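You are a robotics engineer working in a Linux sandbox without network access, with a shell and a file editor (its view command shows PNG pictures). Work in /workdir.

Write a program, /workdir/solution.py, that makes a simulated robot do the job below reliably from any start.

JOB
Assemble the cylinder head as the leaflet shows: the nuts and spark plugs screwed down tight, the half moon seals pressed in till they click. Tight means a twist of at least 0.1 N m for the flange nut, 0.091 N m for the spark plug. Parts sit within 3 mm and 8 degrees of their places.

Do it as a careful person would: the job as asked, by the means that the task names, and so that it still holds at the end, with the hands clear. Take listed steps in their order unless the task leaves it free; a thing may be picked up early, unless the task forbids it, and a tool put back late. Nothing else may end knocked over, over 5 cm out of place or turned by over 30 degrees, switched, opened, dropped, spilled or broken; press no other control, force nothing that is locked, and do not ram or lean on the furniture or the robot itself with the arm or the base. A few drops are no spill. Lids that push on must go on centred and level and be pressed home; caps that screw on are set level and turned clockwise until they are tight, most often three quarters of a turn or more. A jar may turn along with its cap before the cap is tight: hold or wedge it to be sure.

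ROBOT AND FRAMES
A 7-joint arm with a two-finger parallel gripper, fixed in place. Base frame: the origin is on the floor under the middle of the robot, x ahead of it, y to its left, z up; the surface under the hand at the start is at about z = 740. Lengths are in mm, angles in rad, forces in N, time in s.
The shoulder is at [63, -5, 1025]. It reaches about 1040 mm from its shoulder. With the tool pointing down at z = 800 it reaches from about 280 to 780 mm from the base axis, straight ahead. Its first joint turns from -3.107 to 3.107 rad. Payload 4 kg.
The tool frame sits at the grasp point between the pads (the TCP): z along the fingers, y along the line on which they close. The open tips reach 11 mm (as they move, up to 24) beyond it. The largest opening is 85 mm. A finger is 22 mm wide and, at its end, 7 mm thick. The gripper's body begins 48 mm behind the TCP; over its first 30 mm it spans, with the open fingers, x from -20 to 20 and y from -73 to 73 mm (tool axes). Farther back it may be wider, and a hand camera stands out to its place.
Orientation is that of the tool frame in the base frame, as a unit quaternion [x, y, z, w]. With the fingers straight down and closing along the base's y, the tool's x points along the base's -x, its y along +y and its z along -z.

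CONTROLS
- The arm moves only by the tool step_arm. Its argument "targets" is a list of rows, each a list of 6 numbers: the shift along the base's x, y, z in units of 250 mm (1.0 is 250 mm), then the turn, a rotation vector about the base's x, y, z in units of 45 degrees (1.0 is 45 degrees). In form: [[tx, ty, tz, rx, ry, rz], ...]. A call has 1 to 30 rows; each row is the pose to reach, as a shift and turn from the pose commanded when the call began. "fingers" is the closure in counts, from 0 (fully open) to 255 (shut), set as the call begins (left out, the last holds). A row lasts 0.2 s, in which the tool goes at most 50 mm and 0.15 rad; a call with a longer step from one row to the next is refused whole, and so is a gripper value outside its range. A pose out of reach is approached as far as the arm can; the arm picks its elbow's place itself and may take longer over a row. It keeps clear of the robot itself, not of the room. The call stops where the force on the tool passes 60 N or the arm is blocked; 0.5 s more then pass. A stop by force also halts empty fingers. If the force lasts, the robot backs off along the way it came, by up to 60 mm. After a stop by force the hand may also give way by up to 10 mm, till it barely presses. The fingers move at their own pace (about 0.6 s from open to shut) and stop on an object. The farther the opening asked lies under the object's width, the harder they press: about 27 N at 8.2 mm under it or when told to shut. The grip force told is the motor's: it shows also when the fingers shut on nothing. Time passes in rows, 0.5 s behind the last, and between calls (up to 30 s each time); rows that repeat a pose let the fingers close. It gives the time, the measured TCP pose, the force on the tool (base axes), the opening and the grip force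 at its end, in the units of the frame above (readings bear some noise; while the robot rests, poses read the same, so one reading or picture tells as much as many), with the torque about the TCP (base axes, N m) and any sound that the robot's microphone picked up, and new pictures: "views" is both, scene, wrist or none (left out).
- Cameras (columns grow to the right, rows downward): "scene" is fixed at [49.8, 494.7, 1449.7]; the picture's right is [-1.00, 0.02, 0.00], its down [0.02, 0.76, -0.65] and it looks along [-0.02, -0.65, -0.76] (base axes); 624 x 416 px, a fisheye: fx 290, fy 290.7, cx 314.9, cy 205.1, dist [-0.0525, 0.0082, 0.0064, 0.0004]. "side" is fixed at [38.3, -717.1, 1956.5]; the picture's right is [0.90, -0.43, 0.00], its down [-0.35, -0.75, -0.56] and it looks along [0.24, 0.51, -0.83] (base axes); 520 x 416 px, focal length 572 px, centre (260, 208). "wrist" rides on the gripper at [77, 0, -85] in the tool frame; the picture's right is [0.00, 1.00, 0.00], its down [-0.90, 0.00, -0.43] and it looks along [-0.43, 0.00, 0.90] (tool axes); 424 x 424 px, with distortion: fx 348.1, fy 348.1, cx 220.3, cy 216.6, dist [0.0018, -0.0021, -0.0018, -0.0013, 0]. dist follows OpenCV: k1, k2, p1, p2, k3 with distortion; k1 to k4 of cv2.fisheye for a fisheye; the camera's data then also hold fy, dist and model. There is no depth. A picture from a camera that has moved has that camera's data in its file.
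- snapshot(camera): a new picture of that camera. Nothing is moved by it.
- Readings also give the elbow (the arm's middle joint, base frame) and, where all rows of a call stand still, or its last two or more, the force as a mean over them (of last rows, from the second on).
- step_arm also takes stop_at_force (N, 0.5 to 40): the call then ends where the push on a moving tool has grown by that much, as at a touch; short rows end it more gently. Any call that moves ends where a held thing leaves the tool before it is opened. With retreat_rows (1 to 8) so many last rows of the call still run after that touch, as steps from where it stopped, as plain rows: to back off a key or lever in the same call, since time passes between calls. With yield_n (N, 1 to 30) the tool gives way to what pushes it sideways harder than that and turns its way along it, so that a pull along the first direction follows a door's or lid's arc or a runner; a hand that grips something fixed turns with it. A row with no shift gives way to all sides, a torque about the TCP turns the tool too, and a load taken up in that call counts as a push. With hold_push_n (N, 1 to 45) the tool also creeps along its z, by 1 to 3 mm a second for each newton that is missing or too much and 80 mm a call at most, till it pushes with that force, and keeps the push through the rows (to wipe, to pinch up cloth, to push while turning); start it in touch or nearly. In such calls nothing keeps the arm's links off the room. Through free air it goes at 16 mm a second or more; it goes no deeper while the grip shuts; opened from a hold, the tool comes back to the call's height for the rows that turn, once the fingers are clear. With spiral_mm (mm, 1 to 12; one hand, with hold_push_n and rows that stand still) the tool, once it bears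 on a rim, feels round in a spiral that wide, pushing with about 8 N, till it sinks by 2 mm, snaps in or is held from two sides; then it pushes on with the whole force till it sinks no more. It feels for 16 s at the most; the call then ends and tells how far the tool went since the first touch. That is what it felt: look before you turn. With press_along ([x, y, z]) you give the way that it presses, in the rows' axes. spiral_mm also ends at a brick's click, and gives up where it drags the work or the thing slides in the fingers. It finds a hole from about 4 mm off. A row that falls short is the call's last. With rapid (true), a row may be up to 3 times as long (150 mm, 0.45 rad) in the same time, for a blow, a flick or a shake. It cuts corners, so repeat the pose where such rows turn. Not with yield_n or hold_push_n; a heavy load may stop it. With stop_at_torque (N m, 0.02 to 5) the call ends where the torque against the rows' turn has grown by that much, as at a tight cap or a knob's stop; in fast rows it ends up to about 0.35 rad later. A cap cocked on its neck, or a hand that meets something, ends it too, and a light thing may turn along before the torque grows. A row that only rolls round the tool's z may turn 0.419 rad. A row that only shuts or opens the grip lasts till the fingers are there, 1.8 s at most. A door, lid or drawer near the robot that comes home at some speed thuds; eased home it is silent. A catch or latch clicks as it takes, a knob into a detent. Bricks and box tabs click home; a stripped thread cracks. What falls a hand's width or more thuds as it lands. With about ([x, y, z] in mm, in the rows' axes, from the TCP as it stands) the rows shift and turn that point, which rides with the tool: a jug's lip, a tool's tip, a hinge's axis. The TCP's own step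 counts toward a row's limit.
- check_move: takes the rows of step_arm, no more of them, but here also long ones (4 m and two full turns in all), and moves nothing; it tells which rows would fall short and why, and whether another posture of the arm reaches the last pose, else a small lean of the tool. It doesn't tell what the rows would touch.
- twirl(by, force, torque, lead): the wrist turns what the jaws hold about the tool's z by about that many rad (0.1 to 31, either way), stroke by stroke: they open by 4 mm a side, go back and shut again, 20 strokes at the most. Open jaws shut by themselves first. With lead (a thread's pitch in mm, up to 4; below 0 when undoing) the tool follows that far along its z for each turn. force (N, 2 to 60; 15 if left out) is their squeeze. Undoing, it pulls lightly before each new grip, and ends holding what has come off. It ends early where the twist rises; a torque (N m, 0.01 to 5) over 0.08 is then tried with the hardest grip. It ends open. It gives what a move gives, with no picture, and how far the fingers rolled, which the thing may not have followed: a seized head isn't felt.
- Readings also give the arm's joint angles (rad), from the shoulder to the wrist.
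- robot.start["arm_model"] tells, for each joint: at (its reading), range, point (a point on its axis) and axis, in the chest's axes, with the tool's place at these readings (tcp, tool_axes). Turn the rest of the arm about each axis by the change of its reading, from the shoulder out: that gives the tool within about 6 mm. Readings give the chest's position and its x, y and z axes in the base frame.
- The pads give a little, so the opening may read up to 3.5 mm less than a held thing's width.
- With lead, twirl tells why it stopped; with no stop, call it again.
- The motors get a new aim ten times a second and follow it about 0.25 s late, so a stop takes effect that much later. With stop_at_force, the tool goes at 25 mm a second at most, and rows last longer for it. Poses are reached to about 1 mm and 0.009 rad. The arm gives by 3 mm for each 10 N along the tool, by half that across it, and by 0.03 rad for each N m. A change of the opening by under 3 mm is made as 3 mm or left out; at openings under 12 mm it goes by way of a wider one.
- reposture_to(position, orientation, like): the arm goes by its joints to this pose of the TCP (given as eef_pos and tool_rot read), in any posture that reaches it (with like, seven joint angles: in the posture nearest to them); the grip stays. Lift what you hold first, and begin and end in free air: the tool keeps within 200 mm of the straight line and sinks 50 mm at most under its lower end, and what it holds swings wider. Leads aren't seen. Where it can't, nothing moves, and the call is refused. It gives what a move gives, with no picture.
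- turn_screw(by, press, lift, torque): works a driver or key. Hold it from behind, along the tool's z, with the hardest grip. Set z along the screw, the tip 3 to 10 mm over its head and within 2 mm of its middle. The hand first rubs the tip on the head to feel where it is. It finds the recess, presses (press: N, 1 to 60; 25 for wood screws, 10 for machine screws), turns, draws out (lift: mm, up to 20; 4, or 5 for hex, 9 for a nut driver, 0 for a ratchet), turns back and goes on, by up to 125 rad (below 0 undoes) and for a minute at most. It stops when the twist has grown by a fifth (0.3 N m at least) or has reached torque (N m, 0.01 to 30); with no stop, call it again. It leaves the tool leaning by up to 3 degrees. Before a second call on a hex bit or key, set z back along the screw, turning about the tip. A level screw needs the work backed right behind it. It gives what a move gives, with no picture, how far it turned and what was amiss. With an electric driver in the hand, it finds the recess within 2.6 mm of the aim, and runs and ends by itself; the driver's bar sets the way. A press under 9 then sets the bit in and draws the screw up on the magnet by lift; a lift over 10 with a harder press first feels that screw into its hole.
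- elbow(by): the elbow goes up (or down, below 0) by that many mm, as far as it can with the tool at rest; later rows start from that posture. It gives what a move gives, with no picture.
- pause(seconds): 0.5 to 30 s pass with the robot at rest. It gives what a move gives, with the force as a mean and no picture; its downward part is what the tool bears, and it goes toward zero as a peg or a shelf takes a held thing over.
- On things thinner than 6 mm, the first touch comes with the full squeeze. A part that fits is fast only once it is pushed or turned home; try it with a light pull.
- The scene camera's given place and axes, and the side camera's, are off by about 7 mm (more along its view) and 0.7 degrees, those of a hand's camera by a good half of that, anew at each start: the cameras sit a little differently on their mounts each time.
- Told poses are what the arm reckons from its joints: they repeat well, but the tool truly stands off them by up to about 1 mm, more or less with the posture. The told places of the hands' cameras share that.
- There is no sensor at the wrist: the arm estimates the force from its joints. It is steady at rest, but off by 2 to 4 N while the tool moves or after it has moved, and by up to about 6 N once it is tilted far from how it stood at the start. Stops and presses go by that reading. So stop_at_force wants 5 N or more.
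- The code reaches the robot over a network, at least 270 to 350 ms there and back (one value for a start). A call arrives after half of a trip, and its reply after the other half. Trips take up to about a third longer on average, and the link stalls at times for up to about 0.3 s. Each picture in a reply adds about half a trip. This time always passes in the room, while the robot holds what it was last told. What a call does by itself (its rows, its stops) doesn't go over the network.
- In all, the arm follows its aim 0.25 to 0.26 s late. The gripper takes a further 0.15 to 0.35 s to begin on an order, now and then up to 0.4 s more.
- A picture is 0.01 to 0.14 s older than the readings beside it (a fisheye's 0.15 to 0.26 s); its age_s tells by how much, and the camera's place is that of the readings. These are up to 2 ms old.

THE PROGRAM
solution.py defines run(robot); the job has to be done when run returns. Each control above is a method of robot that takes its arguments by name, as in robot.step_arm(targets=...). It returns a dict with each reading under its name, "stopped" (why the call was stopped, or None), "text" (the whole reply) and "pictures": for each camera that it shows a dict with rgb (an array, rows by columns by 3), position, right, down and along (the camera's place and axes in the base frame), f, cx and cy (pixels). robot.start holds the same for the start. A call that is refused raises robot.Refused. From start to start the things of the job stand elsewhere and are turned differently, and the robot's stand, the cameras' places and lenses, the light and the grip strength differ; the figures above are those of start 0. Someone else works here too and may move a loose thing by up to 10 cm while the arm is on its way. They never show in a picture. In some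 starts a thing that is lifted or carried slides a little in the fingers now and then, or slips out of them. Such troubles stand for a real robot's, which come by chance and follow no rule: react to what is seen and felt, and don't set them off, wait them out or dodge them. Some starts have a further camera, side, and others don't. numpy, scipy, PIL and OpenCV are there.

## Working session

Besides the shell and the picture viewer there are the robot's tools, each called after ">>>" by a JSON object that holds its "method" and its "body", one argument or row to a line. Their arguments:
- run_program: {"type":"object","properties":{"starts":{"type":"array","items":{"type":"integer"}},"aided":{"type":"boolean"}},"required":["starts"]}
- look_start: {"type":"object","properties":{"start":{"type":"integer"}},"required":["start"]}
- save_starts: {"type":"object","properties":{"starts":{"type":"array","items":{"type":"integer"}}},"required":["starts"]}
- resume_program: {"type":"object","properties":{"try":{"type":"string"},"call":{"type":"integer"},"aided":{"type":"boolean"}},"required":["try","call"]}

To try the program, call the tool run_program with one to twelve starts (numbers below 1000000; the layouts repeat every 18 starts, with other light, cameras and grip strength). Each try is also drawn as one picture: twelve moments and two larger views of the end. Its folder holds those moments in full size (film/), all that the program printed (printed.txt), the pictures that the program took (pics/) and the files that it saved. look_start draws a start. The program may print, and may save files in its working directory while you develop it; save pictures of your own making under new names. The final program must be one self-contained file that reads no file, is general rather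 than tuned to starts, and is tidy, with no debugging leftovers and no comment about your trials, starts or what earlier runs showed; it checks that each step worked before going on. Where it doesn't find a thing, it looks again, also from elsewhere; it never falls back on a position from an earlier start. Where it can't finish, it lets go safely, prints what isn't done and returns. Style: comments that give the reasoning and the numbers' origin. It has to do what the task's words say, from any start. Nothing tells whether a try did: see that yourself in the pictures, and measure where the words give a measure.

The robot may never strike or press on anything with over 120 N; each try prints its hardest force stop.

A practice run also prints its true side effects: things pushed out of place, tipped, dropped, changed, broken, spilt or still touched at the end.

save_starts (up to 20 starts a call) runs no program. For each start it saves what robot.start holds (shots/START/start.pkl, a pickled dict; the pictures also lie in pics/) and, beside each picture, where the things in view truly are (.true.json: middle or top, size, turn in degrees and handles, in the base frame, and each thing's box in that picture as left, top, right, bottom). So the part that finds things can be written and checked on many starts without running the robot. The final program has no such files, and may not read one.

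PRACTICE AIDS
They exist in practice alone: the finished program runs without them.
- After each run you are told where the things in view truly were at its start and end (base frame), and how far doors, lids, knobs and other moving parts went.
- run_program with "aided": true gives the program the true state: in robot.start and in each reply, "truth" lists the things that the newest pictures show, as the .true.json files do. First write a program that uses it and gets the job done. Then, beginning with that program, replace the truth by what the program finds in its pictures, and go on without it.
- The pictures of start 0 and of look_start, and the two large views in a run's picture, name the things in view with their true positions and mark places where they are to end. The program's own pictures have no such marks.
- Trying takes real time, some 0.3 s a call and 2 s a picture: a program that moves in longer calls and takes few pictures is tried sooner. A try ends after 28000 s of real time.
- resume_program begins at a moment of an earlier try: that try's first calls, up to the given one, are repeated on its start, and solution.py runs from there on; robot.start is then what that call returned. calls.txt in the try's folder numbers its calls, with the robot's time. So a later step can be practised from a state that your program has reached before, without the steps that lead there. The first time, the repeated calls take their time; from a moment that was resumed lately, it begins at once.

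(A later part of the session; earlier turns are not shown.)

```bash
cd /workdir; cat src/b_models.py src/c_vision.py
```

```text
# ---------------------------------------------------------------- the things
# All sizes were measured with the hand camera. Edges are rows of a point and a direction.

def line(a, b, step=2.0):
    a, b = np.array(a, float), np.array(b, float)
    n = max(1, round(norm(b - a) / step))
    return np.c_[a + (b - a) * (np.arange(n)[:, None] + 0.5) / n, np.tile(unit(b - a), (n, 1))]


def chain(corners, step=2.0, closed=False):
    corners = list(corners) + list(corners[:1]) * closed
    return np.vstack([line(a, b, step) for a, b in zip(corners, corners[1:])])


def arc(centre, r, step=2.0, u=X, v=Y, start=0.0, end=2 * np.pi):
    n = max(3, round(r * (end - start) / step))
    t = start + (end - start) * (np.arange(n)[:, None] + 0.5) / n
    return np.c_[centre + r * (np.cos(t) * u + np.sin(t) * v), np.cos(t) * v - np.sin(t) * u]


def frame(xs, ys, z, step):
    return chain(box(xs, ys, [z])[[0, 1, 3, 2]], step, closed=True)


def hexagon(flats, low, high, step):
    """The body and the edges of a hex whose flats face the y axis."""
    bottom, top = (ring(Z * z, flats / np.sqrt(3), 6) for z in (low, high))
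    return np.vstack([bottom, top]), np.vstack([chain(top, step, True), *(line(a, b, step) for a, b in zip(bottom, top))])


class Shape:
    """A kind of thing: its body, its sharp edges, and its round stretches (a, b, r), whose outline moves with the eye.

    rests lists the ways it can lie, each as a tilt (rotation vector) and the turn after which it looks the same
    (both in degrees); spindle is the axis about which it is roundest and the number of turns about it that
    look unlike at a glance; colour is how it stands out from the wood."""

    def __init__(self, name, pieces, edges, rounds=(), step=2.0, rests=(), spindle=(Z, 1), colour="grey"):
        self.name, self.body, self.sharp, self.colour = name, Body(pieces), np.vstack(edges), colour
        self.rests, self.spindle = [(rot(rad(tilt)), rad(period)) for tilt, period in rests], spindle
        self.axes = np.vstack([np.zeros((0, 7))] + [
            np.insert(line(a, b, step), 6, r, axis=1) for a, b, r in rounds])

    def edges(self, eye):
        """The edges that the shape does not itself hide from the eye (all in its own frame)."""
        centre, along, r = self.axes[:, :3], self.axes[:, 3:6], self.axes[:, 6:]
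        side = unit(np.cross(along, eye - centre)) * r
        E = np.vstack([self.sharp, np.c_[centre + side, along], np.c_[centre - side, along]])
        return E[~self.body.hides(E[:, :3], eye)]


SIDES = (-1, 1)
# The head's frame lies on the bench below the middle of the camshaft, x along it, the plugs' shelf on -y.
RIM, FLOOR, SHELF, BOSS_TOP, STUD_TOP = 98.0, 73.0, 44.8, 65.3, 124.5
BORES = [(x, 0.0) for x in (-103.2, -46.8, 46.8, 103.2)]
TOWERS = [(-75.0, 0.0), (75.0, 0.0)]
STUDS = [(x, y) for x, _ in TOWERS for y in (-25.0, 25.0)]
NOTCHES = [(-151.0, 0.0), (151.0, 0.0)]
BOSSES = [(-60.0, -85.9), (60.0, -85.9)]


def head_shape():
    pieces = [box((-158, 158), (-103.5, 56.5), (0, SHELF)), box((-155, 155), (-52.6, 52.6), (0, FLOOR))]
    edges = [chain([(-158, -53, SHELF), (-158, -103.5, SHELF), (158, -103.5, SHELF), (158, -53, SHELF)], 7),
             frame((-4, 4), (-31.7, 31.7), FLOOR, 4)]
    for s in SIDES:
        pieces += [box((-155, 155), (s * 46.2, s * 52.6), (FLOOR, RIM)),
                   box((s * 146.8, s * 155), (-52, 52), (FLOOR, RIM - 14.2)),
                   box((s * 66, s * 84), (-34, 34), (FLOOR, RIM - 10.3))]
        for x, y in ((155.1, 52.6), (146.8, 46.2)):
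            edges += [chain([(-x, s * 14.2, RIM), (-x, s * y, RIM), (x, s * y, RIM), (x, s * 14.2, RIM)], 7),
                      arc((s * x, 0, RIM), 14.2, 5, Y, -Z, 0, np.pi)]
        edges += [arc((s * x, 0, RIM), 10.3, 5, Y, -Z, 0, np.pi) for x in (66, 84)]
        for k in SIDES:
            pieces += [box((s * 146.8, s * 155), (k * 14.2, k * 52), (FLOOR, RIM)),
                       box((s * 66, s * 84), (k * 10.3, k * 34), (FLOOR, RIM))]
            edges.append(frame((s * 66, s * 84), (k * 10.3, k * 34), RIM, 4.5))
    pieces += [drum((*p, RIM), (*p, STUD_TOP), 4, 6) for p in STUDS]
    pieces += [drum((*p, SHELF), (*p, BOSS_TOP), 14.1, 8) for p in BOSSES]
    edges += [arc((*p, FLOOR), 14.5, 3.5) for p in BORES] + [arc((*p, STUD_TOP), 3.6, 3) for p in STUDS]
    edges += [arc((*p, BOSS_TOP), r, 3.5) for p in BOSSES for r in (6.1, 14.1)]
    return Shape("cylinder head", pieces, edges, [((*p, RIM), (*p, STUD_TOP), 3.8) for p in STUDS], 5)


# Each part's frame lies at the middle of its bounds, with z up as it is fitted.
def tappet_shape():
    rims = [(Z * s * z, r) for s in SIDES for z, r in ((12, 13.1), (11, 14))]       # both ends are chamfered alike
    return Shape("tappet", [drum(Z * -11.7, Z * 11.7, 14, 16)], [arc(*rim, 2.5) for rim in rims],
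                 [(Z * -11, Z * 11, 14)], 5, rests=[(X * 0, 1), (X * 90, 180)])


def camshaft_shape():
    def lobe(x, nose):      # a base circle of 13 mm and a nose of 5 mm, 14 mm apart; their tangents meet them at 0.96 rad
        return np.vstack([ring(X * x, 13, 12, nose, Z, 0.96, 2 * np.pi - 0.96), ring(X * x + 14 * nose, 5, 5, nose, Z, -0.96, 0.96)])

    pieces, edges, rounds = [drum(X * -3, X * 3, 28.5), drum(X * -120, X * 120, 9.3, 8)], [], []
    for s in SIDES:
        edges += [arc(X * s * x, r, 4, Y, Z) for x, r in ((3, 27.5), (63, 10), (87, 10), (120, 9))]
        rounds += [(X * s * a, X * s * b, r) for a, b, r in ((3, 41, 9), (53, 63, 9), (63, 87, 10), (87, 97, 9), (109, 120, 9))]
        for ends, nose in (((41, 53), Y * s), ((97, 109), -Y * s)):
            faces = [lobe(s * x, nose) for x in ends]
            pieces.append(np.vstack(faces))
            edges += [chain(face, 4, True) for face in faces]
    return Shape("camshaft", pieces, edges, rounds, 4, spindle=(X, 1))


def cap_shape():
    pieces, edges = [box((-9, 9), (-11, 11), (1.3, 9))], [frame((-9, 9), (-34, 34), 9, 2.5)]
    for s in SIDES:
        pieces.append(box((-9, 9), (s * 10.3, s * 34), (-9, 9)))
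        edges += [frame((-9, 9), (s * 10.3, s * 34), -9, 2.5), arc((s * 9, 0, -9), 10.3, 2, Y, Z, 0, np.pi)]
        edges += [arc((0, s * 25, k * 9), 4.5, 1.5) for k in SIDES]
        edges += [line((k * 9, s * 34, -9), (k * 9, s * 34, 9), 2.5) for k in SIDES]
    return Shape("bearing cap", pieces, edges, rests=[(X * 0, 180), (Y * 90, 360), (Y * 180, 180), (X * 11, 360)],
                 spindle=(Y, 16))


def nut_shape():
    hex_body, hex_edges = hexagon(13, -3.5, 5.5, 1.5)
    edges = [hex_edges, arc(Z * -5.5, 8.5, 1.5), arc(Z * -3.5, 8.5, 2.5)] + [arc(Z * s * 5.5, 4.2, 1) for s in SIDES]
    return Shape("flange nut", [hex_body, drum(Z * -5.5, Z * -3.5, 8.5)], edges, colour="brass",
                 rests=[(X * 0, 60), (X * 180, 60), (X * 100, 360), (X * 40, 360)])


def seal_shape():
    def half(xs, r):
        return np.vstack([ring((x, 0, 8.7), r, 9, Y, -Z, 0, np.pi) for x in xs])

    pieces, edges = [half((-4.4, 4.4), 14.2)], []
    for s in SIDES:
        pieces.append(half((s * 4.4, s * 7.5), 17.4))
        outline = [(7.5, -17.4), (7.5, 17.4), (4.4, 17.4), (4.4, 14.2), (-4.4, 14.2), (-4.4, 17.4), (-7.5, 17.4)]
        edges += [chain([(s * x, s * y, 8.7) for x, y in outline], 1.5),
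                  arc((s * 7.5, 0, 8.7), 17.4, 1.5, Y, -Z, 0, np.pi),
                  arc((s * 4.4, 0, 8.7), 17.4, 3, Y, -Z, 0, np.pi)]
    return Shape("half moon seal", pieces, edges, colour="black", spindle=(X, 18),
                 rests=[(X * 0, 180), (X * 180, 180), (Y * 90, 360), (X * 20, 360), (X * 40, 360), (X * 65, 360)])


def plug_shape():
    hex_body, hex_edges = hexagon(16, -16, -6, 2)
    rounds = [(Z * 27, Z * 34.5, 3), (Z * -6, Z * 25, 5.3), (Z * -34.5, Z * -21.5, 6)]
    pieces = [hex_body, drum(Z * -21.5, Z * -16, 8.3, 8)] + [drum(*r, 8) for r in rounds]
    edges = [hex_edges, arc(Z * 34.5, 3, 1.5), arc(Z * 27, 3, 1.5), arc(Z * -6, 5.3), arc(Z * -21.5, 8.3, 3),
             arc(Z * -34.5, 6, 3)]
    return Shape("spark plug", pieces, edges, rounds, rests=[(X * 0, 60), (X * 92, 360)])


HEAD, TAPPET, CAMSHAFT, CAP = head_shape(), tappet_shape(), camshaft_shape(), cap_shape()
NUT, SEAL, PLUG = nut_shape(), seal_shape(), plug_shape()
# Bodies have no holes, so here a part may seem to reach into the head: in the bores and plug holes, round the studs.
SOCKETS = Body([drum((*p, low), (*p, high), r) for places, low, high, r in (
    (BORES, FLOOR - 13, FLOOR + 1, 16.5), (BOSSES, BOSS_TOP - 14, BOSS_TOP + 1, 8), (STUDS, RIM, STUD_TOP + 1, 5)) for p in places])

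# The leaflet leans back from its front edge on a foot plate. The boards lie under the parts at the start:
# one with a block for the plugs and two cradles, one with two saddles for the camshaft.
LEAFLET = Shape("leaflet", [np.vstack([box((-210, 210), (-2, 191), (0, 4)), box((-210, 210), (147, 153), [266])])],
                [frame((-210, 210), (-1, 191), 3, 12),
                 chain([(-210, 0, 4), (-210, 148, 265), (210, 148, 265), (210, 0, 4)], 12)])
PLUG_BOARD = Shape("plugs' board", [box((-85, 85), (-140, 140), (0, 9)), box((-85, 85), (-140, -80), (0, 21))]
                   + [box((s * 31, s * 39), (76, 124), (0, 28)) for s in SIDES],
                   [frame((-85, 85), (-80, 140), 8, 8), frame((-85, 85), (-140, -80), 21, 8)])
CAM_BOARD = Shape("camshaft's board", [box((-140, 140), (-150, 40), (0, 9))]
                  + [box((s * 69, s * 81), (-19, 19), (0, 41)) for s in SIDES],
                  [frame((-140, 140), (-149.5, 40), 8, 8)])

STROKE = 85.3                   # the jaws' largest opening


def tip_reach(width):
    """How far the finger tips stand beyond the TCP: 11 mm when open, up to 24 on their 57.5 mm links."""
    return np.sqrt(57.5 ** 2 - (37 - (STROKE - width) / 2) ** 2) - 33


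@functools.lru_cache(maxsize=None)
def fingers(width):
    """The pads and their linkage in the tool frame, at an opening in whole mm."""
    tip, h = tip_reach(width), width / 2
    pieces = []
    for s in SIDES:
        pieces += [box((-11, 11), (s * h, s * (h + 7.5)), (tip - 38, tip)),
                   np.vstack([box((-8, 8), (s * (h + 7), s * (h + 9)), [tip - 17]),
                              box((-14, 14), (s * (h + 7), s * (h + 31)), [tip - 40])]),
                   np.vstack([box((-20, 20), (s * h, s * (h + 31)), [tip - 40]),
                              box((-20, 20), (0, s * max(h + 31, 64)), (-62, -95))])]
    return Body(pieces)


# The gripper's body, the hand camera, a box opposite it, the arm's own camera and its wrist.
PALM = Body([box((-20, 20), (-42, 42), (-48, -78)), drum(Z * -76, Z * -145, 1) * [39, 44, 1],
             box((30, 103), (-23, 23), (-125, -76)), box((-53, -30), (-25, 25), (-130, -75)),
             box((30, 90), (-47, 47), (-175, -145)), drum(Z * -140, Z * -310, 48)])


# ---------------------------------------------------------------- seeing

def told_pose(picture):
    u, _, v = np.linalg.svd(np.array([picture["right"], picture["down"], picture["along"]]).T)
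    return pose(picture["position"], u @ v)


class Mount:
    """The hand camera: where it sits on the tool, as told and as calibrated, and how the bench looks to it."""

    def __init__(self, tool, picture):
        self.told = self.T = inv(tool) @ told_pose(picture)
        self.wood = None

    def learn_wood(self, views):
        """The wood is the warmer of the two big classes of pixels; the other is all that is grey."""
        tints = np.hstack([np.array(view.tints)[:, view.rgb[..., 0] > 60][:, ::7] for view in views])
        split = np.median(tints[0])
        for _ in range(20):
            split = (np.median(tints[0, tints[0] >= split]) + np.median(tints[0, tints[0] <= split])) / 2
        self.wood = np.median(tints[:, tints[0] >= split], 1)


class View:
    """A picture from the hand camera."""

    def __init__(self, picture, tool, width, mount):
        self.rgb, self.mount, self.fingers = picture["rgb"], mount, fingers(min(85, round(width)))
        # The picture's axes are told with more digits than the tool's.
        self.tool = pose(tool[:3, 3], told_pose(picture)[:3, :3] @ mount.told[:3, :3].T)
        self.focal = np.array([picture["f"], picture.get("fy", picture["f"])])
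        self.centre = np.array([picture["cx"], picture["cy"]])
        self.dist = np.array(picture.get("dist", np.zeros(5)), float)
        self.size = np.array(self.rgb.shape[1::-1])
        # In logarithms a contrast is the same in light and in shade; 25 counts keep the grain in the dark down.
        self.image = np.log(cv2.GaussianBlur(self.rgb.astype(np.float32), (0, 0), 0.6) + 25)

    @property
    def T(self):
        return self.tool @ self.mount.T

    def tints(self):
        """Warmth (red over blue), yellowness and brightness, as logarithms; the first two ignore shadows."""
        r, g, b = np.log(cv2.GaussianBlur(self.rgb.astype(np.float32), (0, 0), 0.8) + 6).transpose(2, 0, 1)
        return r - b, 2 * g - r - b, g

    def colours(self):
        """From 0 to 1, how much each pixel is wood, and how much more grey, brass, red or black than the wood near it.

        Grey things are 0.3 to 0.6 less warm than the wood, brass is 0.3 to 0.7 yellower, rubber 0.7 and more darker.
        The floor can be as warm as the wood, but is far darker."""
        usual = self.mount.wood
        wood = ((abs(self.tints[0] - usual[0]) < 0.2) & (self.tints[2] > usual[2] - 0.7)).astype(np.float32)
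        share = cv2.blur(wood, (91, 91)) + 0.01
        warm, yellow, bright = (tint - (cv2.blur(tint * wood, (91, 91)) + 0.01 * np.float32(level)) / share
                                for tint, level in zip(self.tints, usual))
        grey = np.clip(-warm / 0.2 - 0.5, 0, 1)
        return {"wood": wood, "grey": grey, "brass": np.clip(yellow / 0.2 - 0.5, 0, 1) * np.clip(warm / 0.2 + 1, 0, 1),
                "red": (warm > 0.3) & (yellow < -0.15),
                "black": np.clip(-bright / 0.4 - 1, 0, 1) * np.maximum(grey, np.clip(-bright / 0.4 - 3, 0, 1))}

    def edge_maps(self):
        """For 8 directions of the normal, how clear an edge each pixel has (0 to 255)."""
        gx, gy = (cv2.Sobel(self.image, -1, dx, 1 - dx, scale=1 / 8) for dx in (1, 0))
        a, b = (gx * gx - gy * gy).sum(2), 2 * (gx * gy).sum(2)
        across = [np.maximum(a * np.cos(t) + b * np.sin(t), 0) for t in np.arange(8) * np.pi / 4]
        return np.stack([255 * g / (g + FAINT ** 2) for g in across], -1).astype(np.uint8)

    def silhouette(self, things):
        """The pixels that the things (body, pose) cover."""
        mask = np.zeros(self.rgb.shape[:2], np.uint8)
        for body, T in things:
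            for corners in body.pieces:
                p = apply(inv(self.T) @ T, corners)
                p = p[p[:, 2] > 5]
                if len(p) > 2:
                    uv = np.clip(p[:, :2] / p[:, 2:] * self.focal + self.centre, -2e4, 2e4)
                    cv2.fillConvexPoly(mask, cv2.convexHull((uv * 8).astype(np.int32)), 1, shift=3)
        return mask

    def scale(self, p):
        """Pixels per mm at a point."""
        return self.focal[0] / max(apply(inv(self.T), p)[2], 30)

    def pixels(self, p):
        """Where points in the camera's own frame show."""
        x, y = np.moveaxis(np.clip(p[..., :2] / np.maximum(p[..., 2:], 1), -2, 2), -1, 0)
        k1, k2, p1, p2, k3 = self.dist
        r2 = x * x + y * y
        gain = 1 + r2 * (k1 + r2 * (k2 + r2 * k3))
        return np.stack([x * gain + 2 * p1 * x * y + p2 * (r2 + 2 * x * x),
                         y * gain + 2 * p2 * x * y + p1 * (r2 + 2 * y * y)], -1) * self.focal + self.centre

    def project(self, P):
        return self.pixels(apply(inv(self.T), P))

    def ground(self, uv, z):
        """The point at height z that shows at each pixel."""
        K = np.array([[self.focal[0], 0, self.centre[0]], [0, self.focal[1], self.centre[1]], [0, 0, 1]])
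        flat = cv2.undistortPoints(np.asarray(uv, float).reshape(-1, 1, 2), K, self.dist)[:, 0]
        rays = np.c_[flat, np.ones(len(flat))] @ self.T[:3, :3].T
        return (self.T[:3, 3] + rays * (z - self.T[2, 3]) / np.minimum(rays[:, 2:], -0.05)).reshape(*np.shape(uv)[:-1], 3)

    def shows(self, P, blockers=(), margin=4):
        """Whether each point lies in the picture, and not behind the fingers or a blocker (body, pose)."""
        uv = self.project(P)
        seen = (uv > margin).all(1) & (uv < self.size - 1 - margin).all(1)
        for body, T in [(self.fingers, self.tool), *blockers]:
            if seen.any():
                back = inv(T)
                seen[seen] = ~body.hides(apply(back, P[seen]), apply(back, self.T[:3, 3]),
                                         -1.0 if body is self.fingers else 0.8)
        return seen

    def outline(self, shape, T, blockers=(), tweak=np.zeros(6)):
        """The visible edges of a shape at T: points in the camera's frame, their pixels, their normals there."""
        local = inv(nudged(self.T, tweak)) @ T
        E = shape.edges(inv(local)[:3, 3])
        E = E[self.shows(apply(T, E[:, :3]), blockers)]
        p = apply(local, E[:, :3])
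        uv = self.pixels(p)
        along = (self.pixels(p + E[:, 3:] @ local[:3, :3].T * 0.1) - uv) * p[:, 2:] / self.focal * 10
        keep = norm(along, axis=1) > 0.25       # an edge seen end-on has no direction
        return p[keep], uv[keep], unit(along[keep]) @ [[0, 1], [-1, 0]]

    def edge_near(self, uv, normals, reach):
        """The offset along each normal to the likeliest edge within reach (px), and that edge's contrast."""
        s = np.arange(-reach - 1, reach + 1.01, 0.5)
        spots = (uv[:, None, None] + s[:, None, None] * normals[:, None, None]
                 + np.array([[-1], [0], [1]]) * (normals @ [[0, 1], [-1, 0]])[:, None, None])
        spots = spots.reshape(len(uv), -1, 2).astype(np.float32)
        profile = cv2.remap(self.image, spots, None, cv2.INTER_CUBIC, borderMode=cv2.BORDER_REPLICATE)
        profile = profile.reshape(len(uv), len(s), 3, 3).mean(2)
        slope, s = norm(profile[:, 2:] - profile[:, :-2], axis=2), s[1:-1]
        peaks = (slope[:, 1:-1] >= slope[:, 2:]) & (slope[:, 1:-1] > slope[:, :-2])
        merit = peaks * np.sqrt(slope[:, 1:-1]) * np.exp(-(s[1:-1] / reach) ** 2)
        i, rows = merit.argmax(1) + 1, np.arange(len(uv))
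        a, b, c = slope[rows, i - 1], slope[rows, i], slope[rows, i + 1]
        offset = s[i] + np.clip(0.25 * (a - c) / np.minimum(a - 2 * b + c, -1e-6), -0.5, 0.5)
        return offset, peaks.any(1) * b * b / (b * b + FAINT ** 2)


FAINT = 0.07                    # an edge of this slope (per px, in log colour) counts half; wood grain has less
VIEW_SPREAD = [0.25] * 3 + [0.0007] * 3     # how far the camera stands off the arm's reckoning from pose to pose
MOUNT_SPREAD = [4.0] * 3 + [0.008] * 3      # the task's figures for the told mount
LYING = [5, 5, 3, 0.08, 0.08, 0.3]          # the doubts about a first guess: shift, then turn
TUMBLED = [8, 8, 8, 0.25, 0.25, 0.25]
LEVEL = [30, 30, 30, 0.002, 0.002, 0.5]
STANDING = [30, 30, 0.3, 0.0005, 0.0005, 0.5]


class Fit:
    """A shape's pose T, moved until its edges lie on the pictures' edges.

    spread is the doubt about the given pose (shift, then turn, in the given axes); reach lists the search
    widths in px, round by round. With calibrate the camera's mount is solved for as well.
    match is the share of the visible edges that were found, seen their number."""

    def __init__(self, shape, T, views, spread, reach=(5, 3, 2, 2), blockers=(), axes=np.eye(3), calibrate=False):
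        self.shape, self.T = shape, T
        mount = views[0].mount
        prior = np.concatenate([spread, MOUNT_SPREAD if calibrate else [1e-6] * 6, VIEW_SPREAD * len(views)]) ** -2.0
        x = np.zeros(len(prior))
        if calibrate:
            off = inv(mount.told) @ mount.T
            x[6:12] = *off[:3, 3], *rotvec(off)
        for width in reach:
            J, d, contrast = self.measure(views, x, width, blockers, axes)
            step = np.zeros(len(x))
            for _ in range(4):      # reweighting, so that foreign edges lose their say
                weight = contrast / (1 + ((d - J @ step) / max(width / 4, 0.45)) ** 2) / max(width / 4, 0.6) ** 2
                step = np.linalg.solve((J.T * weight) @ J + np.diag(prior), (J.T * weight) @ d - prior * x)
            x += step
            self.T = pose(self.T[:3, 3] + axes @ step[:3], rot(axes @ step[3:6]) @ self.T[:3, :3])
            if calibrate:
                mount.T = nudged(mount.told, x[6:12])
        hits = contrast * np.exp(-((d - J @ step) / 0.9) ** 2)
        self.seen, self.match = len(hits), hits.sum() / max(len(hits), 1)

    def measure(self, views, x, width, blockers, axes):
        """Each edge point's offset from its edge in the picture, and how the unknowns move it."""
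        rows = [np.zeros((0, len(x) + 2))]
        for i, view in enumerate(views):
            own = slice(12 + 6 * i, 18 + 6 * i)
            p, uv, normals = view.outline(self.shape, self.T, blockers, x[own])
            if len(p):
                g = normals * view.focal / p[:, 2:]
                g = np.c_[g, -(g * p[:, :2]).sum(1) / p[:, 2]]
                lever = p - apply(inv(view.T), self.T[:3, 3])
                R = view.T[:3, :3].T @ axes
                J = np.zeros((len(p), len(x)))
                J[:, :6] = np.c_[g @ R, np.cross(lever, g) @ R]
                J[:, 6:12] = J[:, own] = -np.c_[g, np.cross(p, g)]
                rows.append(np.column_stack([J, *view.edge_near(uv, normals, width)]))
        rows = np.vstack(rows)
        return rows[:, :-2], rows[:, -2], rows[:, -1]


def grow(mask, px):
    n = 2 * int(round(px)) + 1
    return cv2.dilate(mask, cv2.getStructuringElement(cv2.MORPH_ELLIPSE, (n, n)))


def search(shape, views, turns, spots, slack, blockers=(), resting=True):
    """For each turn, the spot where the shape's lowest point (or its middle) should go for its edges to meet most edges.

    Edges count within slack mm. Returns (score, pose) for each turn."""
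    middle = spots.mean(0)
    maps = [cv2.GaussianBlur(grow(view.edge_maps, 0.6 * slack * view.scale(middle)), (0, 0),
                             0.5 * slack * view.scale(middle)) for view in views]
    results = []
    for R in turns:
        lift = -Z * (shape.body.points @ R[2]).min() * resting
        total, count = np.zeros(len(spots)), 0
        for view, edges in zip(views, maps):
            _, uv, normals = view.outline(shape, pose(middle + lift, R), blockers)
            shifts = view.project(spots + lift) - view.project(middle + lift)
            u, v = (np.clip((uv[:, None, i] + shifts[:, i] + 0.5).astype(int), 0, view.size[i] - 1) for i in (0, 1))
            bins = np.round(np.arctan2(normals[:, 1], normals[:, 0]) * 8 / np.pi).astype(int) % 8
            total += edges[v, u, bins[:, None]].sum(0)
            count += len(uv)
        results.append((total.max() / 255 / (count + 10), pose(spots[total.argmax()] + lift, R)))
    return results
```

```bash
cd /workdir; cat src/e_scene.py
```

```text
# ---------------------------------------------------------------- the bench

class Thing:
    """A shape at a pose; merit (0 to 1) tells how well the pictures bore it out."""

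    def __init__(self, shape, T, merit=1.0):
        self.shape, self.T, self.merit = shape, T, merit
        self.checked = False        # whether it has been looked at from close by

    @property
    def at(self):
        return self.T[:3, 3]

    @property
    def solid(self):
        return self.shape.body, self.T


def solids(things):
    return [thing.solid for thing in things]


def overlap(thing, others):
    """How deep a thing reaches into any of the others."""
    depth = 0
    for other in others:
        if norm(other.at - thing.at) < other.shape.body.radius + thing.shape.body.radius:
            for a, b in ((thing, other), (other, thing)):
                P = b.shape.body.points
                P = apply(b.T, np.vstack([P, P / 2]) if b.shape in FILL else P)     # a small part's inside too
                if other.shape is HEAD:
                    P = P[SOCKETS.gap(apply(inv(other.T), P)) > 0]
                depth = max(depth, -a.shape.body.gap(apply(inv(a.T), P)).min(initial=0))
    return depth


def grid(centre, radius, step, heights):
    """Spots within a radius round the centre, at each height."""
    t = np.arange(-(radius // step), radius // step + 1) * step
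    return np.array([(centre[0] + x, centre[1] + y, z) for x in t for y in t for z in heights
                     if np.hypot(x, y) <= radius])


def best_views(views, p, count, blockers=()):
    """The nearest views that show the point."""
    seeing = [view for view in views if view.shows(np.array([p]), blockers, 8)[0]]
    return sorted(seeing, key=lambda view: norm(view.T[:3, 3] - p))[:count]


class Plan:
    """The survey's pictures as one map of the bench from above, in cells of 4 mm."""

    CELL, CORNER, SIZE = 4.0, np.array([-500.0, -1100.0]), (400, 550)

    def __init__(self, views):
        self.views = views
        self.cells = np.moveaxis(np.indices(self.SIZE), 0, -1) * self.CELL + self.CORNER
        wood = cv2.morphologyEx((self.layer("wood", TABLE) > 0.7).astype(np.uint8), cv2.MORPH_OPEN, np.ones((3, 3)))
        _, labels, stats, _ = cv2.connectedComponentsWithStats(wood)
        big = 1 + np.flatnonzero(stats[1:, cv2.CC_STAT_AREA] >= 0.2 * stats[1:, cv2.CC_STAT_AREA].max(initial=0))
        if not len(big):
            raise Trouble("the bench is not in sight")
        self.edges = ConvexHull(self.cells[np.isin(labels, big)]).equations      # a bench top is convex

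    def bare(self):
        """The share of bare wood in the 100 mm round each cell."""
        return cv2.blur(np.nan_to_num(self.layer("wood", TABLE)), (25, 25))

    def layer(self, colour, z, views=None, ground=None):
        """The share of the views in which each cell, taken at height z, has the colour (nan where none shows it).
        ground gives the pixels of a view that count; else all do that the fingers leave free."""
        total, count = np.zeros(self.SIZE), np.zeros(self.SIZE)
        for view in views or self.views:
            uv = view.project(np.dstack([self.cells, np.full(self.SIZE, z)])).astype(np.float32)
            free = ground(view) if ground else grow(view.silhouette([(view.fingers, view.tool)]), 8) == 0
            free = cv2.remap(free.astype(np.uint8), uv, None, cv2.INTER_NEAREST)
            total += free * cv2.remap(view.colours[colour], uv, None, cv2.INTER_LINEAR)
            count += free
        return total / np.where(count, count, np.nan)

    def inside(self, P):
        """How far each point lies within the bench's edge."""
        return -(P[..., :2] @ self.edges[:, :2].T + self.edges[:, 2]).max(-1)

    @functools.lru_cache(maxsize=32)
    def inside_picture(self, view):
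        """The same for the ground at each pixel of a picture."""
        pixels = np.moveaxis(np.indices(view.rgb.shape[:2])[::-1, ::4, ::4], 0, -1) + 1.5
        return cv2.resize(self.inside(view.ground(pixels, TABLE)).astype(np.float32), tuple(view.size))

    def rectangles(self, length, width, z, count, views=None, ground=None):
        """The poses of the grey patches on the bench, taken at height z, that are most like such a rectangle."""
        grey = np.nan_to_num(self.layer("grey", z, views, ground) - 0.5) * (self.inside(self.cells) > 0)
        yaws = np.arange(36) * np.pi / 36
        n = int((np.hypot(length, width) / 2 + 30) / self.CELL)
        x, y = (np.indices((2 * n + 1,) * 2) - n) * self.CELL
        scores = []
        for yaw in yaws:
            out = np.maximum(abs(x * np.cos(yaw) + y * np.sin(yaw)) - length / 2,
                             abs(y * np.cos(yaw) - x * np.sin(yaw)) - width / 2)
            core, halo = out < 0, (out > 5) & (out < 30)
            scores.append(cv2.filter2D(grey, -1, core / core.sum() - 0.5 * halo / halo.sum(),
                                       borderType=cv2.BORDER_CONSTANT))
        best, turn_of = np.max(scores, 0), np.argmax(scores, 0)
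        for _ in range(count):
            cell = np.unravel_index(best.argmax(), self.SIZE)
            yield pose((*self.cells[cell], TABLE), rot(Z * yaws[turn_of[cell]]))
            best[norm(self.cells - self.cells[cell], axis=2) < 70] = -1


def locate(shape, views, guesses, radius, swing, slack, spread=STANDING, blockers=()):
    """The best fit of a big thing near any of the guessed poses, within a radius and a swing either way."""
    fits = []
    for T in guesses:
        near = [view for view in views if view.shows(apply(T, shape.sharp[::5, :3]), blockers).mean() > 0.15]
        if near:
            step = 2 * slack / shape.body.radius
            turns = [rot(Z * yaw) @ T[:3, :3] for yaw in np.arange(-(swing // step), swing // step + 1) * step]
            spots = grid(T[:3, 3], radius, 1.5 * slack, [apply(T, shape.body.points)[:, 2].min()])
            _, T = max(search(shape, near, turns, spots, slack, blockers), key=lambda found: found[0])
            fits.append(Fit(shape, T, near, spread, (8, 6, 4, 3, 2, 2), blockers))
    return max(fits, key=lambda fit: fit.match * min(fit.seen, 100), default=None)


HALF_TURN = turn(Z * np.pi)


def find_head(plan):
    """The head's pose, or None. From above it is a grey patch whose middle lies 23.5 mm off the camshaft."""
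    guesses = [T @ side @ pose(Y * 23.5) for T in plan.rectangles(316, 150, TABLE + 70, 3)
               for side in (np.eye(4), HALF_TURN)]
    fit = locate(HEAD, plan.views, guesses, 30, 0.15, 4)
    return fit.T if fit and fit.match > 0.45 else None


def calibrate(head, views):
    """Solves for the head's pose and the camera's mount together, and returns the fit. The head has parallel
    edges 6 to 8 mm apart, to which a fit can lock on wrongly, so it is begun from nine different mounts."""
    mount, tries = views[0].mount, []
    for offset in grid((0, 0), 6, 4, [0]):
        mount.T, T = mount.told @ pose(offset), head
        for reach in [(10, 6, 4, 2)] * 3 + [(3, 2, 2)]:
            fit = Fit(HEAD, levelled(T, TABLE), views, STANDING, reach, calibrate=True)
            T = fit.T
        tries.append((fit, mount.T))
    fit, mount.T = max(tries, key=lambda found: found[0].match)
    return fit


SMALL = {"grey": (TAPPET, CAP, PLUG, SEAL), "brass": (NUT,)}    # the parts that a blob of each colour may be
FILL = {TAPPET: 0.5, CAP: 0.5, PLUG: 0.3, SEAL: 0.8, NUT: 0.6}  # metal mirrors the wood, except where it faces up
BOARDS = (PLUG_BOARD, CAM_BOARD)
# A part's merit is the share of its edges that were found, times how well its colour matched.
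CLEAR = 0.45                    # a part in plain view reaches this
SURE = 0.28                     # the least at which a part counts as seen
CREDIBLE = 0.2                  # the least that is worth a close look before the whole bench is searched


def in_the_way(blockers, views, centre, radius):
    """Those blockers that hide anything near the centre in one of the views."""
    P = centre + box(*[(-radius, 0, radius)] * 2, (0, radius))
    return [(body, T) for body, T in blockers
            if any(body.hides(apply(inv(T), P), apply(inv(T), view.T[:3, 3])).any() for view in views)]


class Scene:
    """What is known to be on the bench."""

    def __init__(self, plan, head):
        self.plan, self.head = plan, head
        self.furniture, self.loose = [], []
        self.fitted = []            # (shape, pose in the head's frame)
        self.losses = []            # places where parts have gone astray
        self.refuted = []           # places where a close look found nothing to take

    def assembly(self):
        return [self.head] + [Thing(shape, self.head.T @ T) for shape, T in self.fitted]

    def things(self, but=()):
        return [thing for thing in self.assembly() + self.furniture + self.loose if thing not in but]

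    def take_stock(self, views):
        """Finds the leaflet, which faces the head, and the parts with their boards."""
        guesses = [T if (T[:3, 3] - self.head.at) @ T[:3, 1] > 0 else T @ HALF_TURN
                   for T in self.plan.rectangles(420, 190, TABLE + 3, 2, ground=self.open_ground)]
        leaflet = locate(LEAFLET, self.plan.views, [T @ pose(Y * -95) for T in guesses], 70, 0.2, 4,
                         blockers=solids(self.things()))
        if leaflet and leaflet.match > 0.4:
            self.furniture.append(Thing(LEAFLET, leaflet.T, leaflet.match))
        self.find_camshaft(self.plan.views)
        self.scan(views)
        self.find_boards(views)

    def find_camshaft(self, views):
        """Adds the camshaft, a long grey patch. It is sought level at the height of its saddles, then at any slant,
        and on top of the head if that is where it was lost."""
        def ground(view):       # the floor beyond the bench is grey too
            return self.open_ground(view) & (self.plan.inside_picture(view) > 9)

        guesses = [shifted(T, Z * 41) for T in self.plan.rectangles(240, 22, TABLE + 43, 3, views, ground)]
        fit = locate(CAMSHAFT, views, guesses, 20, 0.1, 2, LEVEL, solids(self.things()))
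        found = [Thing(CAMSHAFT, fit.T, fit.match * min(1, fit.seen / 180))] if fit else []
        if not fit or found[0].merit < CLEAR:
            spots = [T[:3, 3] for T in guesses]
            spots += [np.array([*p[:2], TABLE + RIM + 10]) for p in self.losses[-1:] if self.head_gap(p) < 30]
            found += [self.puzzle_out(CAMSHAFT, best_views(views, p, 3), p) for p in spots if best_views(views, p, 1)]
        best = max(found, key=lambda thing: thing.merit, default=None)
        if best and best.merit > CLEAR and self.enter(best):
            self.find_boards(views)
            return best
        return None

    def find_boards(self, views):
        """Adds the boards that are not known yet, by the parts in their holders, which lie along a board's x.
        The camshaft is at its board's origin, 41 mm up; the plugs stand 70 mm apart, 110 mm from theirs."""
        shafts = [thing for thing in self.loose if thing.shape is CAMSHAFT and abs(thing.at[2] - TABLE - 41) < 6]
        plugs = [thing for thing in self.loose if thing.shape is PLUG and thing.T[2, 2] > 0.9]
        clues = [(CAM_BOARD, shaft.at, shaft.T[:3, 0], 0) for shaft in shafts]
        clues += [(PLUG_BOARD, (a.at + b.at) / 2, a.at - b.at, 110) for a, b in itertools.combinations(plugs, 2)
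                  if abs(norm(a.at - b.at) - 70) < 10]
        for shape, at, along, offset in clues:
            if all(thing.shape is not shape for thing in self.furniture):
                T = pose((*at[:2], TABLE), rot(Z * np.arctan2(along[1], along[0])))
                fit = locate(shape, views, [T @ side @ pose(Y * offset) for side in (np.eye(4), HALF_TURN)], 6, 0.04, 1.5,
                             blockers=solids(self.things()))
                if fit and fit.seen > 40:
                    self.furniture.append(Thing(shape, fit.T, fit.match))

    def supports(self, at, radius):
        """The heights on which a part within a radius of this point may lie: the bench, or a board (9 mm)."""
        depths = []
        for board in self.furniture:
            if board.shape in BOARDS:
                slab, p = board.shape.body.pieces[0][:, :2], apply(inv(board.T), at)[:2]
                depths.append(min(*(p - slab.min(0)), *(slab.max(0) - p)))
        depth = max(depths, default=-np.inf)
        return [TABLE] * int(depth < radius) + [TABLE + 9] * int(depth > -radius or len(depths) < 2)

    def open_ground(self, view, but=()):
        """The pixels that neither the fingers nor a known thing cover."""
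        known = [thing for thing in self.things(but) if thing.shape not in BOARDS]
        return (grow(view.silhouette(solids(known)), 4) | grow(view.silhouette([(view.fingers, view.tool)]), 6)) == 0

    def blobs(self, view):
        """The patches in a picture that could be a part and that no known thing explains: (size, colour, pixel)."""
        free, inside = self.open_ground(view), self.plan.inside_picture(view)
        square = np.ones((3, 3), np.uint8)
        # The floor is grey too, so grey only counts well within the bench's edge.
        masks = {colour: cv2.morphologyEx(cv2.morphologyEx(
            ((view.colours[colour] > 0.5) & free & (inside > margin)).astype(np.uint8),
            cv2.MORPH_CLOSE, square), cv2.MORPH_OPEN, square) for colour, margin in (("grey", 9), ("brass", -15))}
        # What joins on to something long or red, or runs out of the picture, is not one of the parts.
        red = view.colours["red"] & free
        _, groups, spans, _ = cv2.connectedComponentsWithStats(grow(masks["grey"] | masks["brass"] | red, 2))
        for colour, mask in masks.items():
            _, labels, stats, centres = cv2.connectedComponentsWithStats(mask)
            for i in range(1, len(stats)):
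                at = view.ground(centres[i], TABLE + 15)
                scale, area, group = view.scale(at), stats[i, cv2.CC_STAT_AREA], groups[labels == i][0]
                corner, span = spans[group, :2], spans[group, 2:4]
                if (area > 30 * scale ** 2 and span.max() < 170 * scale and red[groups == group].sum() < 25 * scale ** 2
                        and corner.min() > 0 and (corner + span < view.size).all() and norm(at - self.head.at) < 750):
                    yield area, colour, centres[i]

    def judge(self, shape, T, views, spread, blockers, ground, reach=(4, 3, 2, 2)):
        """A part fitted from the pose T. Its merit is the share of its edges that were found, cut down where its
        silhouette lacks its colour, where that colour goes on beyond it (over each view's open ground), and where
        it would reach into the assembly."""
        fit = Fit(shape, T, views, spread, reach, blockers)
        area, inside, around = 1e-6, 1e-6, 0
        for view, free in zip(views, ground):
            mask = view.silhouette([(shape.body, fit.T)])
            halo = (grow(mask, 5 * view.scale(fit.T[:3, 3])) > grow(mask, 1)) & (self.plan.inside_picture(view) > 5)
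            if shape.colour == "grey":      # grey in front of grey tells nothing
                mask = mask * free
            colour = view.colours[shape.colour]
            area, inside, around = area + mask.sum(), inside + (colour * mask).sum(), around + colour[halo & free].sum()
        thing = Thing(shape, fit.T @ turn(X * np.pi) if shape is TAPPET and fit.T[2, 2] < 0 else fit.T)
        thing.merit = (fit.match * min(1, fit.seen / max(30, 1.5 * shape.body.radius * (shape is CAMSHAFT))) * min(1, inside / area / FILL.get(shape, 0.5))
                       * inside / (inside + around) * np.clip(1.75 - overlap(thing, self.assembly()) / 4, 0, 1))
        return thing

    def identify(self, shape, views, source, uv):
        """The best fit of a part of that shape to the blob at uv in the source view."""
        at = source.ground(uv, TABLE + 15)
        everything = solids(self.things())
        views = [source] + best_views([view for view in views if view is not source], at, 2, everything[:1])
        blockers = in_the_way(everything, views, at, shape.body.radius)
        slack = 0.3 + shape.body.radius / 20
        found = []
        for tilt, period in shape.rests:
            heights = shape.body.points @ tilt[2]
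            # The blob is mostly the part's top. It lies on the bench or on a board.
            spots = np.vstack([grid(source.ground(uv, z + 0.75 * np.ptp(heights)), 0.5 * shape.body.radius,
                                    1.5 * slack, [z]) for z in self.supports(at, shape.body.radius)])
            turns = [rot(Z * yaw) @ tilt for yaw in np.arange(0, period - 0.01, 2.4 * slack / shape.body.radius)]
            found += sorted(search(shape, views, turns, spots, slack, blockers), key=lambda f: -f[0])[:2]
        found = sorted(found, key=lambda f: -f[0])[:6]
        ground = [self.open_ground(view) for view in views]
        return max((self.judge(shape, T, views, LYING, blockers, ground) for _, T in found),
                   key=lambda thing: thing.merit)

    def scan(self, views):
        """Adds the parts that these pictures show and that are not known yet."""
        new, tried = [], []
        for _, colour, uv, view in sorted(((*blob, view) for view in views for blob in self.blobs(view)),
                                          key=lambda blob: -blob[0]):
            at = view.ground(uv, TABLE + 15)
            if grow(view.silhouette(solids(new)), 3)[int(uv[1]), int(uv[0])] or sum(norm(at - p) < 12 for p in tried) > 1:
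                continue
            tried.append(at)
            best = max((self.identify(shape, views, view, uv) for shape in SMALL[colour]), key=lambda t: t.merit)
            if best.merit > SURE and self.enter(best):
                new.append(best)
        return new

    def enter(self, part):
        """Puts a part on the map, unless a better one takes up its room. True if it did."""
        rivals = [thing for thing in self.loose if overlap(part, [thing]) > 3]
        if any(thing.checked or thing.merit > part.merit for thing in rivals):
            return False
        self.loose = [thing for thing in self.loose if thing not in rivals] + [part]
        return True

    def puzzle_out(self, shape, views, at):
        """The best fit of a part that lies any way up near a point: on the head, or leaning on something."""
        r = shape.body.radius
        blockers = in_the_way(solids(self.things()), views, at, r)
        slack = 1 + r / 30
        axis, spins = shape.spindle
        count = int(4 * np.pi * (r / (2.4 * slack)) ** 2)
        heights = (2 * np.arange(count) + 1) / count - 1
        directions = [rot(Z * 2.4 * k) @ (np.sqrt(1 - h * h), 0, h) for k, h in enumerate(heights)]     # the golden angle
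        # Where the spindle lies across the part, its two ends look alike.
        turns = [align(axis, d) @ rot(axis * 2 * np.pi * k / spins) for d in directions if axis is Z or 0 <= d[2] < 0.8
                 for k in range(spins)]
        step = max(1.5 * slack, 3)      # a long part's middle is far up if it stands on end
        spots = grid(at, 8 + min(r / 2, 30), 1.5 * slack, at[2] + np.arange(-3 * step, np.clip(r - 5, 20, 30), step))
        found = sorted(search(shape, views, turns, spots, slack, blockers, False), key=lambda f: -f[0])[:25]
        ground = [self.open_ground(view) for view in views]
        return max((self.judge(shape, T, views, TUMBLED, blockers, ground, (8, 5, 3, 2, 2)) for _, T in found),
                   key=lambda thing: thing.merit)

    def review(self, views, part):
        """Brings the bench up to date from close pictures of a part. Returns what lies in its place, if anything.
        The neighbours in full view are taken off the map meanwhile, so that a false one can't mask a true one."""
        def blockers(thing):
            return in_the_way(solids(self.things([thing])), views, thing.at, thing.shape.body.radius)

        for board in self.furniture:
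            if board.shape in BOARDS:
                board.T = Fit(board.shape, board.T, views, [1.5, 1.5, 0.1, 1e-4, 1e-4, 0.01], blockers=blockers(board)).T
        near = [thing for thing in self.loose if thing.shape in FILL and thing is not part and all(
            view.shows(apply(thing.T, thing.shape.body.points), blockers(thing)).mean() > 0.7 for view in views)]
        self.loose = [thing for thing in self.loose if thing not in near + [part]]
        found = self.recognise_camshaft(views, part) if part.shape is CAMSHAFT else self.recognise(views, part)
        if found:
            found.checked = True
            self.loose = [thing for thing in self.loose if overlap(found, [thing]) < 3] + [found]
        else:
            self.refuted.append(part.at)
        for thing in sorted(near, key=lambda thing: -thing.merit):
            seen = self.refit(views, thing)
            if 0.08 < seen.merit < CLEAR:
                seen = self.recognise(views, thing, False) or thing
            if seen.merit > SURE and self.enter(seen):
                seen.checked = thing.checked and seen.shape is thing.shape
        self.scan(views)
        return found

    def refit(self, views, part):
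        """A part, fitted anew from where it was thought to be."""
        blockers = in_the_way(solids(self.things()), views, part.at, part.shape.body.radius)
        return self.judge(part.shape, part.T, views, LYING, blockers, [self.open_ground(view) for view in views], (8, 5, 3, 2, 2))

    def recognise_camshaft(self, views, part):
        """The camshaft where it was thought to be, or None. Its lobes tell how far it has rolled."""
        blockers = in_the_way(solids(self.things()), views, part.at, CAMSHAFT.body.radius)
        fit = locate(CAMSHAFT, views, [part.T], 10, 0.1, 2, [30, 30, 30, 0.05, 0.05, 0.5], blockers)
        T = fit.T if fit and fit.match > 0.45 else self.puzzle_out(CAMSHAFT, views, part.at).T
        fit = max((Fit(CAMSHAFT, T @ turn(X * roll), views, TUMBLED, (6, 4, 2, 2), blockers) for roll in rad(range(0, 360, 30))),
                  key=lambda fit: fit.match)
        return Thing(CAMSHAFT, fit.T, fit.match) if fit.match > 0.4 else None

    def recognise(self, views, part, thorough=True):
        """The small part that close pictures show where this one was thought to be, or None. Far from where the
        parts belong, and against the head's many edges, only a clear one counts."""
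        blockers = in_the_way(solids(self.things()), views, part.at, part.shape.body.radius)
        ground = [self.open_ground(view) for view in views]
        options = [self.refit(views, part)]
        if not self.on_head(part):
            top = views[0].project(part.at + Z * (part.at[2] - part.shape.body.lowest(part.T)) / 2)
            options += [self.identify(shape, views, views[0], top) for shape in SMALL.get(part.shape.colour, SMALL["grey"])]
        if thorough and (self.head_gap(part.at) < 20 or 0.08 < max(thing.merit for thing in options) < CLEAR and not self.stray(part)):
            options.append(self.puzzle_out(part.shape, views, part.at))
        best = max(options, key=lambda thing: thing.merit)
        # Within the fit's own doubt about its tilt, a part that is nearly upright stands level. A seal may rock.
        if angle(best.T[:3, 2], Z) < rad(3 if best.shape is SEAL else 7):
            level = self.judge(best.shape, levelled(best.T, best.at[2]), views, LEVEL, blockers, ground)
            best = level if level.merit > 0.87 * best.merit else best
        # The pictures tell a height to about 2 mm only; the top that the part lies on tells it better.
        gap = min((z - best.shape.body.lowest(best.T) for z in self.supports(best.at, 5)), key=abs)
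        if abs(gap) < 3:
            best.T = shifted(best.T, Z * gap)
        return best if best.merit > (CLEAR if self.stray(best) or self.on_head(best) else SURE) else None

    def examine(self, views, shape, seat):
        """The pose (in the head's frame) of the part that is on or over a seat, or None if there is none. An empty
        seat has much the same outline as its part, so the edges that the part should hide count against it."""
        assembly, screwed = self.assembly(), shape in (NUT, PLUG)
        spread = [1, 1, 4, 0.03, 0.03, 0.2 if screwed else 0.02]
        fits = [Fit(shape, self.head.T @ shifted(seat, Z * rise) @ turn(Z * yaw), views, spread, (4, 3, 2, 2), solids(assembly))
                for rise in (0, 3, 6, 9) for yaw in (rad([0, 15, 30, 45]) if screwed else [0])]
        fit = max(fits, key=lambda fit: fit.match - 0.01 * abs(fit.T[2, 3] - TABLE - seat[2, 3]))
        T, showing = inv(self.head.T) @ fit.T, [0]
        for view, thing in itertools.product(views, assembly):
            p, uv, normals = view.outline(thing.shape, thing.T, solids(other for other in assembly if other is not thing))
            eye = inv(self.head.T @ seat) @ view.T
            covered = shape.body.hides(apply(eye, p), eye[:3, 3], 1.0)
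            if covered.any():
                offsets, contrast = view.edge_near(uv[covered], normals[covered], 2)
                showing += list(contrast * np.exp(-(offsets / 1.2) ** 2))
        in_line = norm(T[:2, 3] - seat[:2, 3]) < 3 and angle(T[:3, 2], Z) < rad(8)      # the task's limits
        if in_line and fit.match - 0.5 * np.mean(showing) > SURE and T[2, 3] > seat[2, 3] - 4:
            return shifted(T, Z * max(0, seat[2, 3] - T[2, 3]))
        return None

    def head_gap(self, p):
        """How far a point lies beside the head, seen from above."""
        return HEAD.body.gap(apply(inv(self.head.T), [(*p[:2], TABLE + 10)]))[0]

    def on_head(self, thing):
        return self.head_gap(thing.at) < 0

    def stray(self, thing):
        """By how much a thing is more than 150 mm from the head, the boards and where parts were lost."""
        homes = [self.head] + [thing for thing in self.furniture if thing.shape in BOARDS]
        gaps = [home.shape.body.gap(apply(inv(home.T), [thing.at]))[0] for home in homes]
        return max(0, min(gaps + [norm((thing.at - p)[:2]) - 50 for p in self.losses]) - 150)

    def credit(self, thing, shape):
        """How credible it is that a thing is a part of this shape. A stray thing is more likely a bit of something
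        else, and from afar the grey parts can be taken for each other. What lies on the head is in the way, so it
        goes first."""
        doubt = self.stray(thing) / 200 + 0.25 * sum(norm(thing.at - p) < 15 for p in self.refuted)
        if norm((thing.at - SHOULDER)[:2]) > 950:       # out of any reach
            return -np.inf
        if thing.shape is shape:
            return thing.merit - doubt + 0.5 * self.on_head(thing)
        alike = shape in SMALL["grey"] and thing.shape in SMALL["grey"] and not thing.checked and not doubt
        return CREDIBLE + 0.01 / (1 + thing.merit) if alike else -np.inf

    def likeliest(self, shape):
        best = max(self.loose, key=lambda thing: self.credit(thing, shape), default=None)
        return best if best and self.credit(best, shape) > -np.inf else None

    def seek(self, shape, views):
        """Adds all that is new in these pictures; True if there is a credible new part of that shape."""
        new = [self.find_camshaft(views)] if shape is CAMSHAFT else []
        new += self.scan(views)
        return any(thing and thing.shape is shape and self.credit(thing, shape) > CREDIBLE for thing in new)

    def changes(self, shape, head_then, then, now):
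        """Compares two like sets of pictures of the head. Returns up to three places where they agree that there
        are new edges which no known thing explains, each as a part to be looked at more closely."""
        layers = []
        for z in np.arange(8, 140, 6):      # the places where a part's middle could be: 4 to 16 mm over something
            P = np.array(list(itertools.product(range(-210, 211, 5), range(-155, 111, 5), [z])), float)
            height = np.minimum(HEAD.body.gap(P), z)
            layers.append(apply(self.head.T, P[(height > 4) & (height < 16)]))
        P = np.vstack(layers)
        P = P[self.plan.inside(P) > 0]
        total, count = np.zeros(len(P)), np.zeros(len(P))
        known = solids(self.assembly()[1:] + self.loose)
        for old, new in zip(then, now):
            pixels = np.moveaxis(np.indices(new.rgb.shape[:2])[::-1], 0, -1)
            uv = old.project(apply(head_then @ inv(self.head.T), new.ground(pixels, TABLE + 60))).astype(np.float32)
            before = np.dstack([cv2.remap(grow(edges, 2), uv, None, cv2.INTER_NEAREST, borderValue=255)
                                for edges in np.moveaxis(old.edge_maps, 2, 0).copy()])
            fresh = (new.edge_maps.astype(np.float32) - before).max(2).clip(0) / 255
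            fresh *= grow(new.silhouette(known + [(new.fingers, new.tool)]), 4) == 0
            fresh = cv2.GaussianBlur(fresh, (0, 0), min(shape.body.radius / 2, 10) * new.scale(self.head.at + Z * 60))
            seen = np.concatenate([new.shows(part, solids(self.assembly())) for part in np.array_split(P, 10)])
            u, v = new.project(P[seen]).round().astype(int).T
            total[seen] += np.sqrt(fresh[v, u])
            count += seen
        score, marks = total / (count + 0.7), []
        while len(marks) < 3 and score.max() > CREDIBLE:
            marks.append(Thing(shape, pose(P[score.argmax()]), score.max()))
            score[norm(P - marks[-1].at, axis=1) < 22] = 0
        return marks
```

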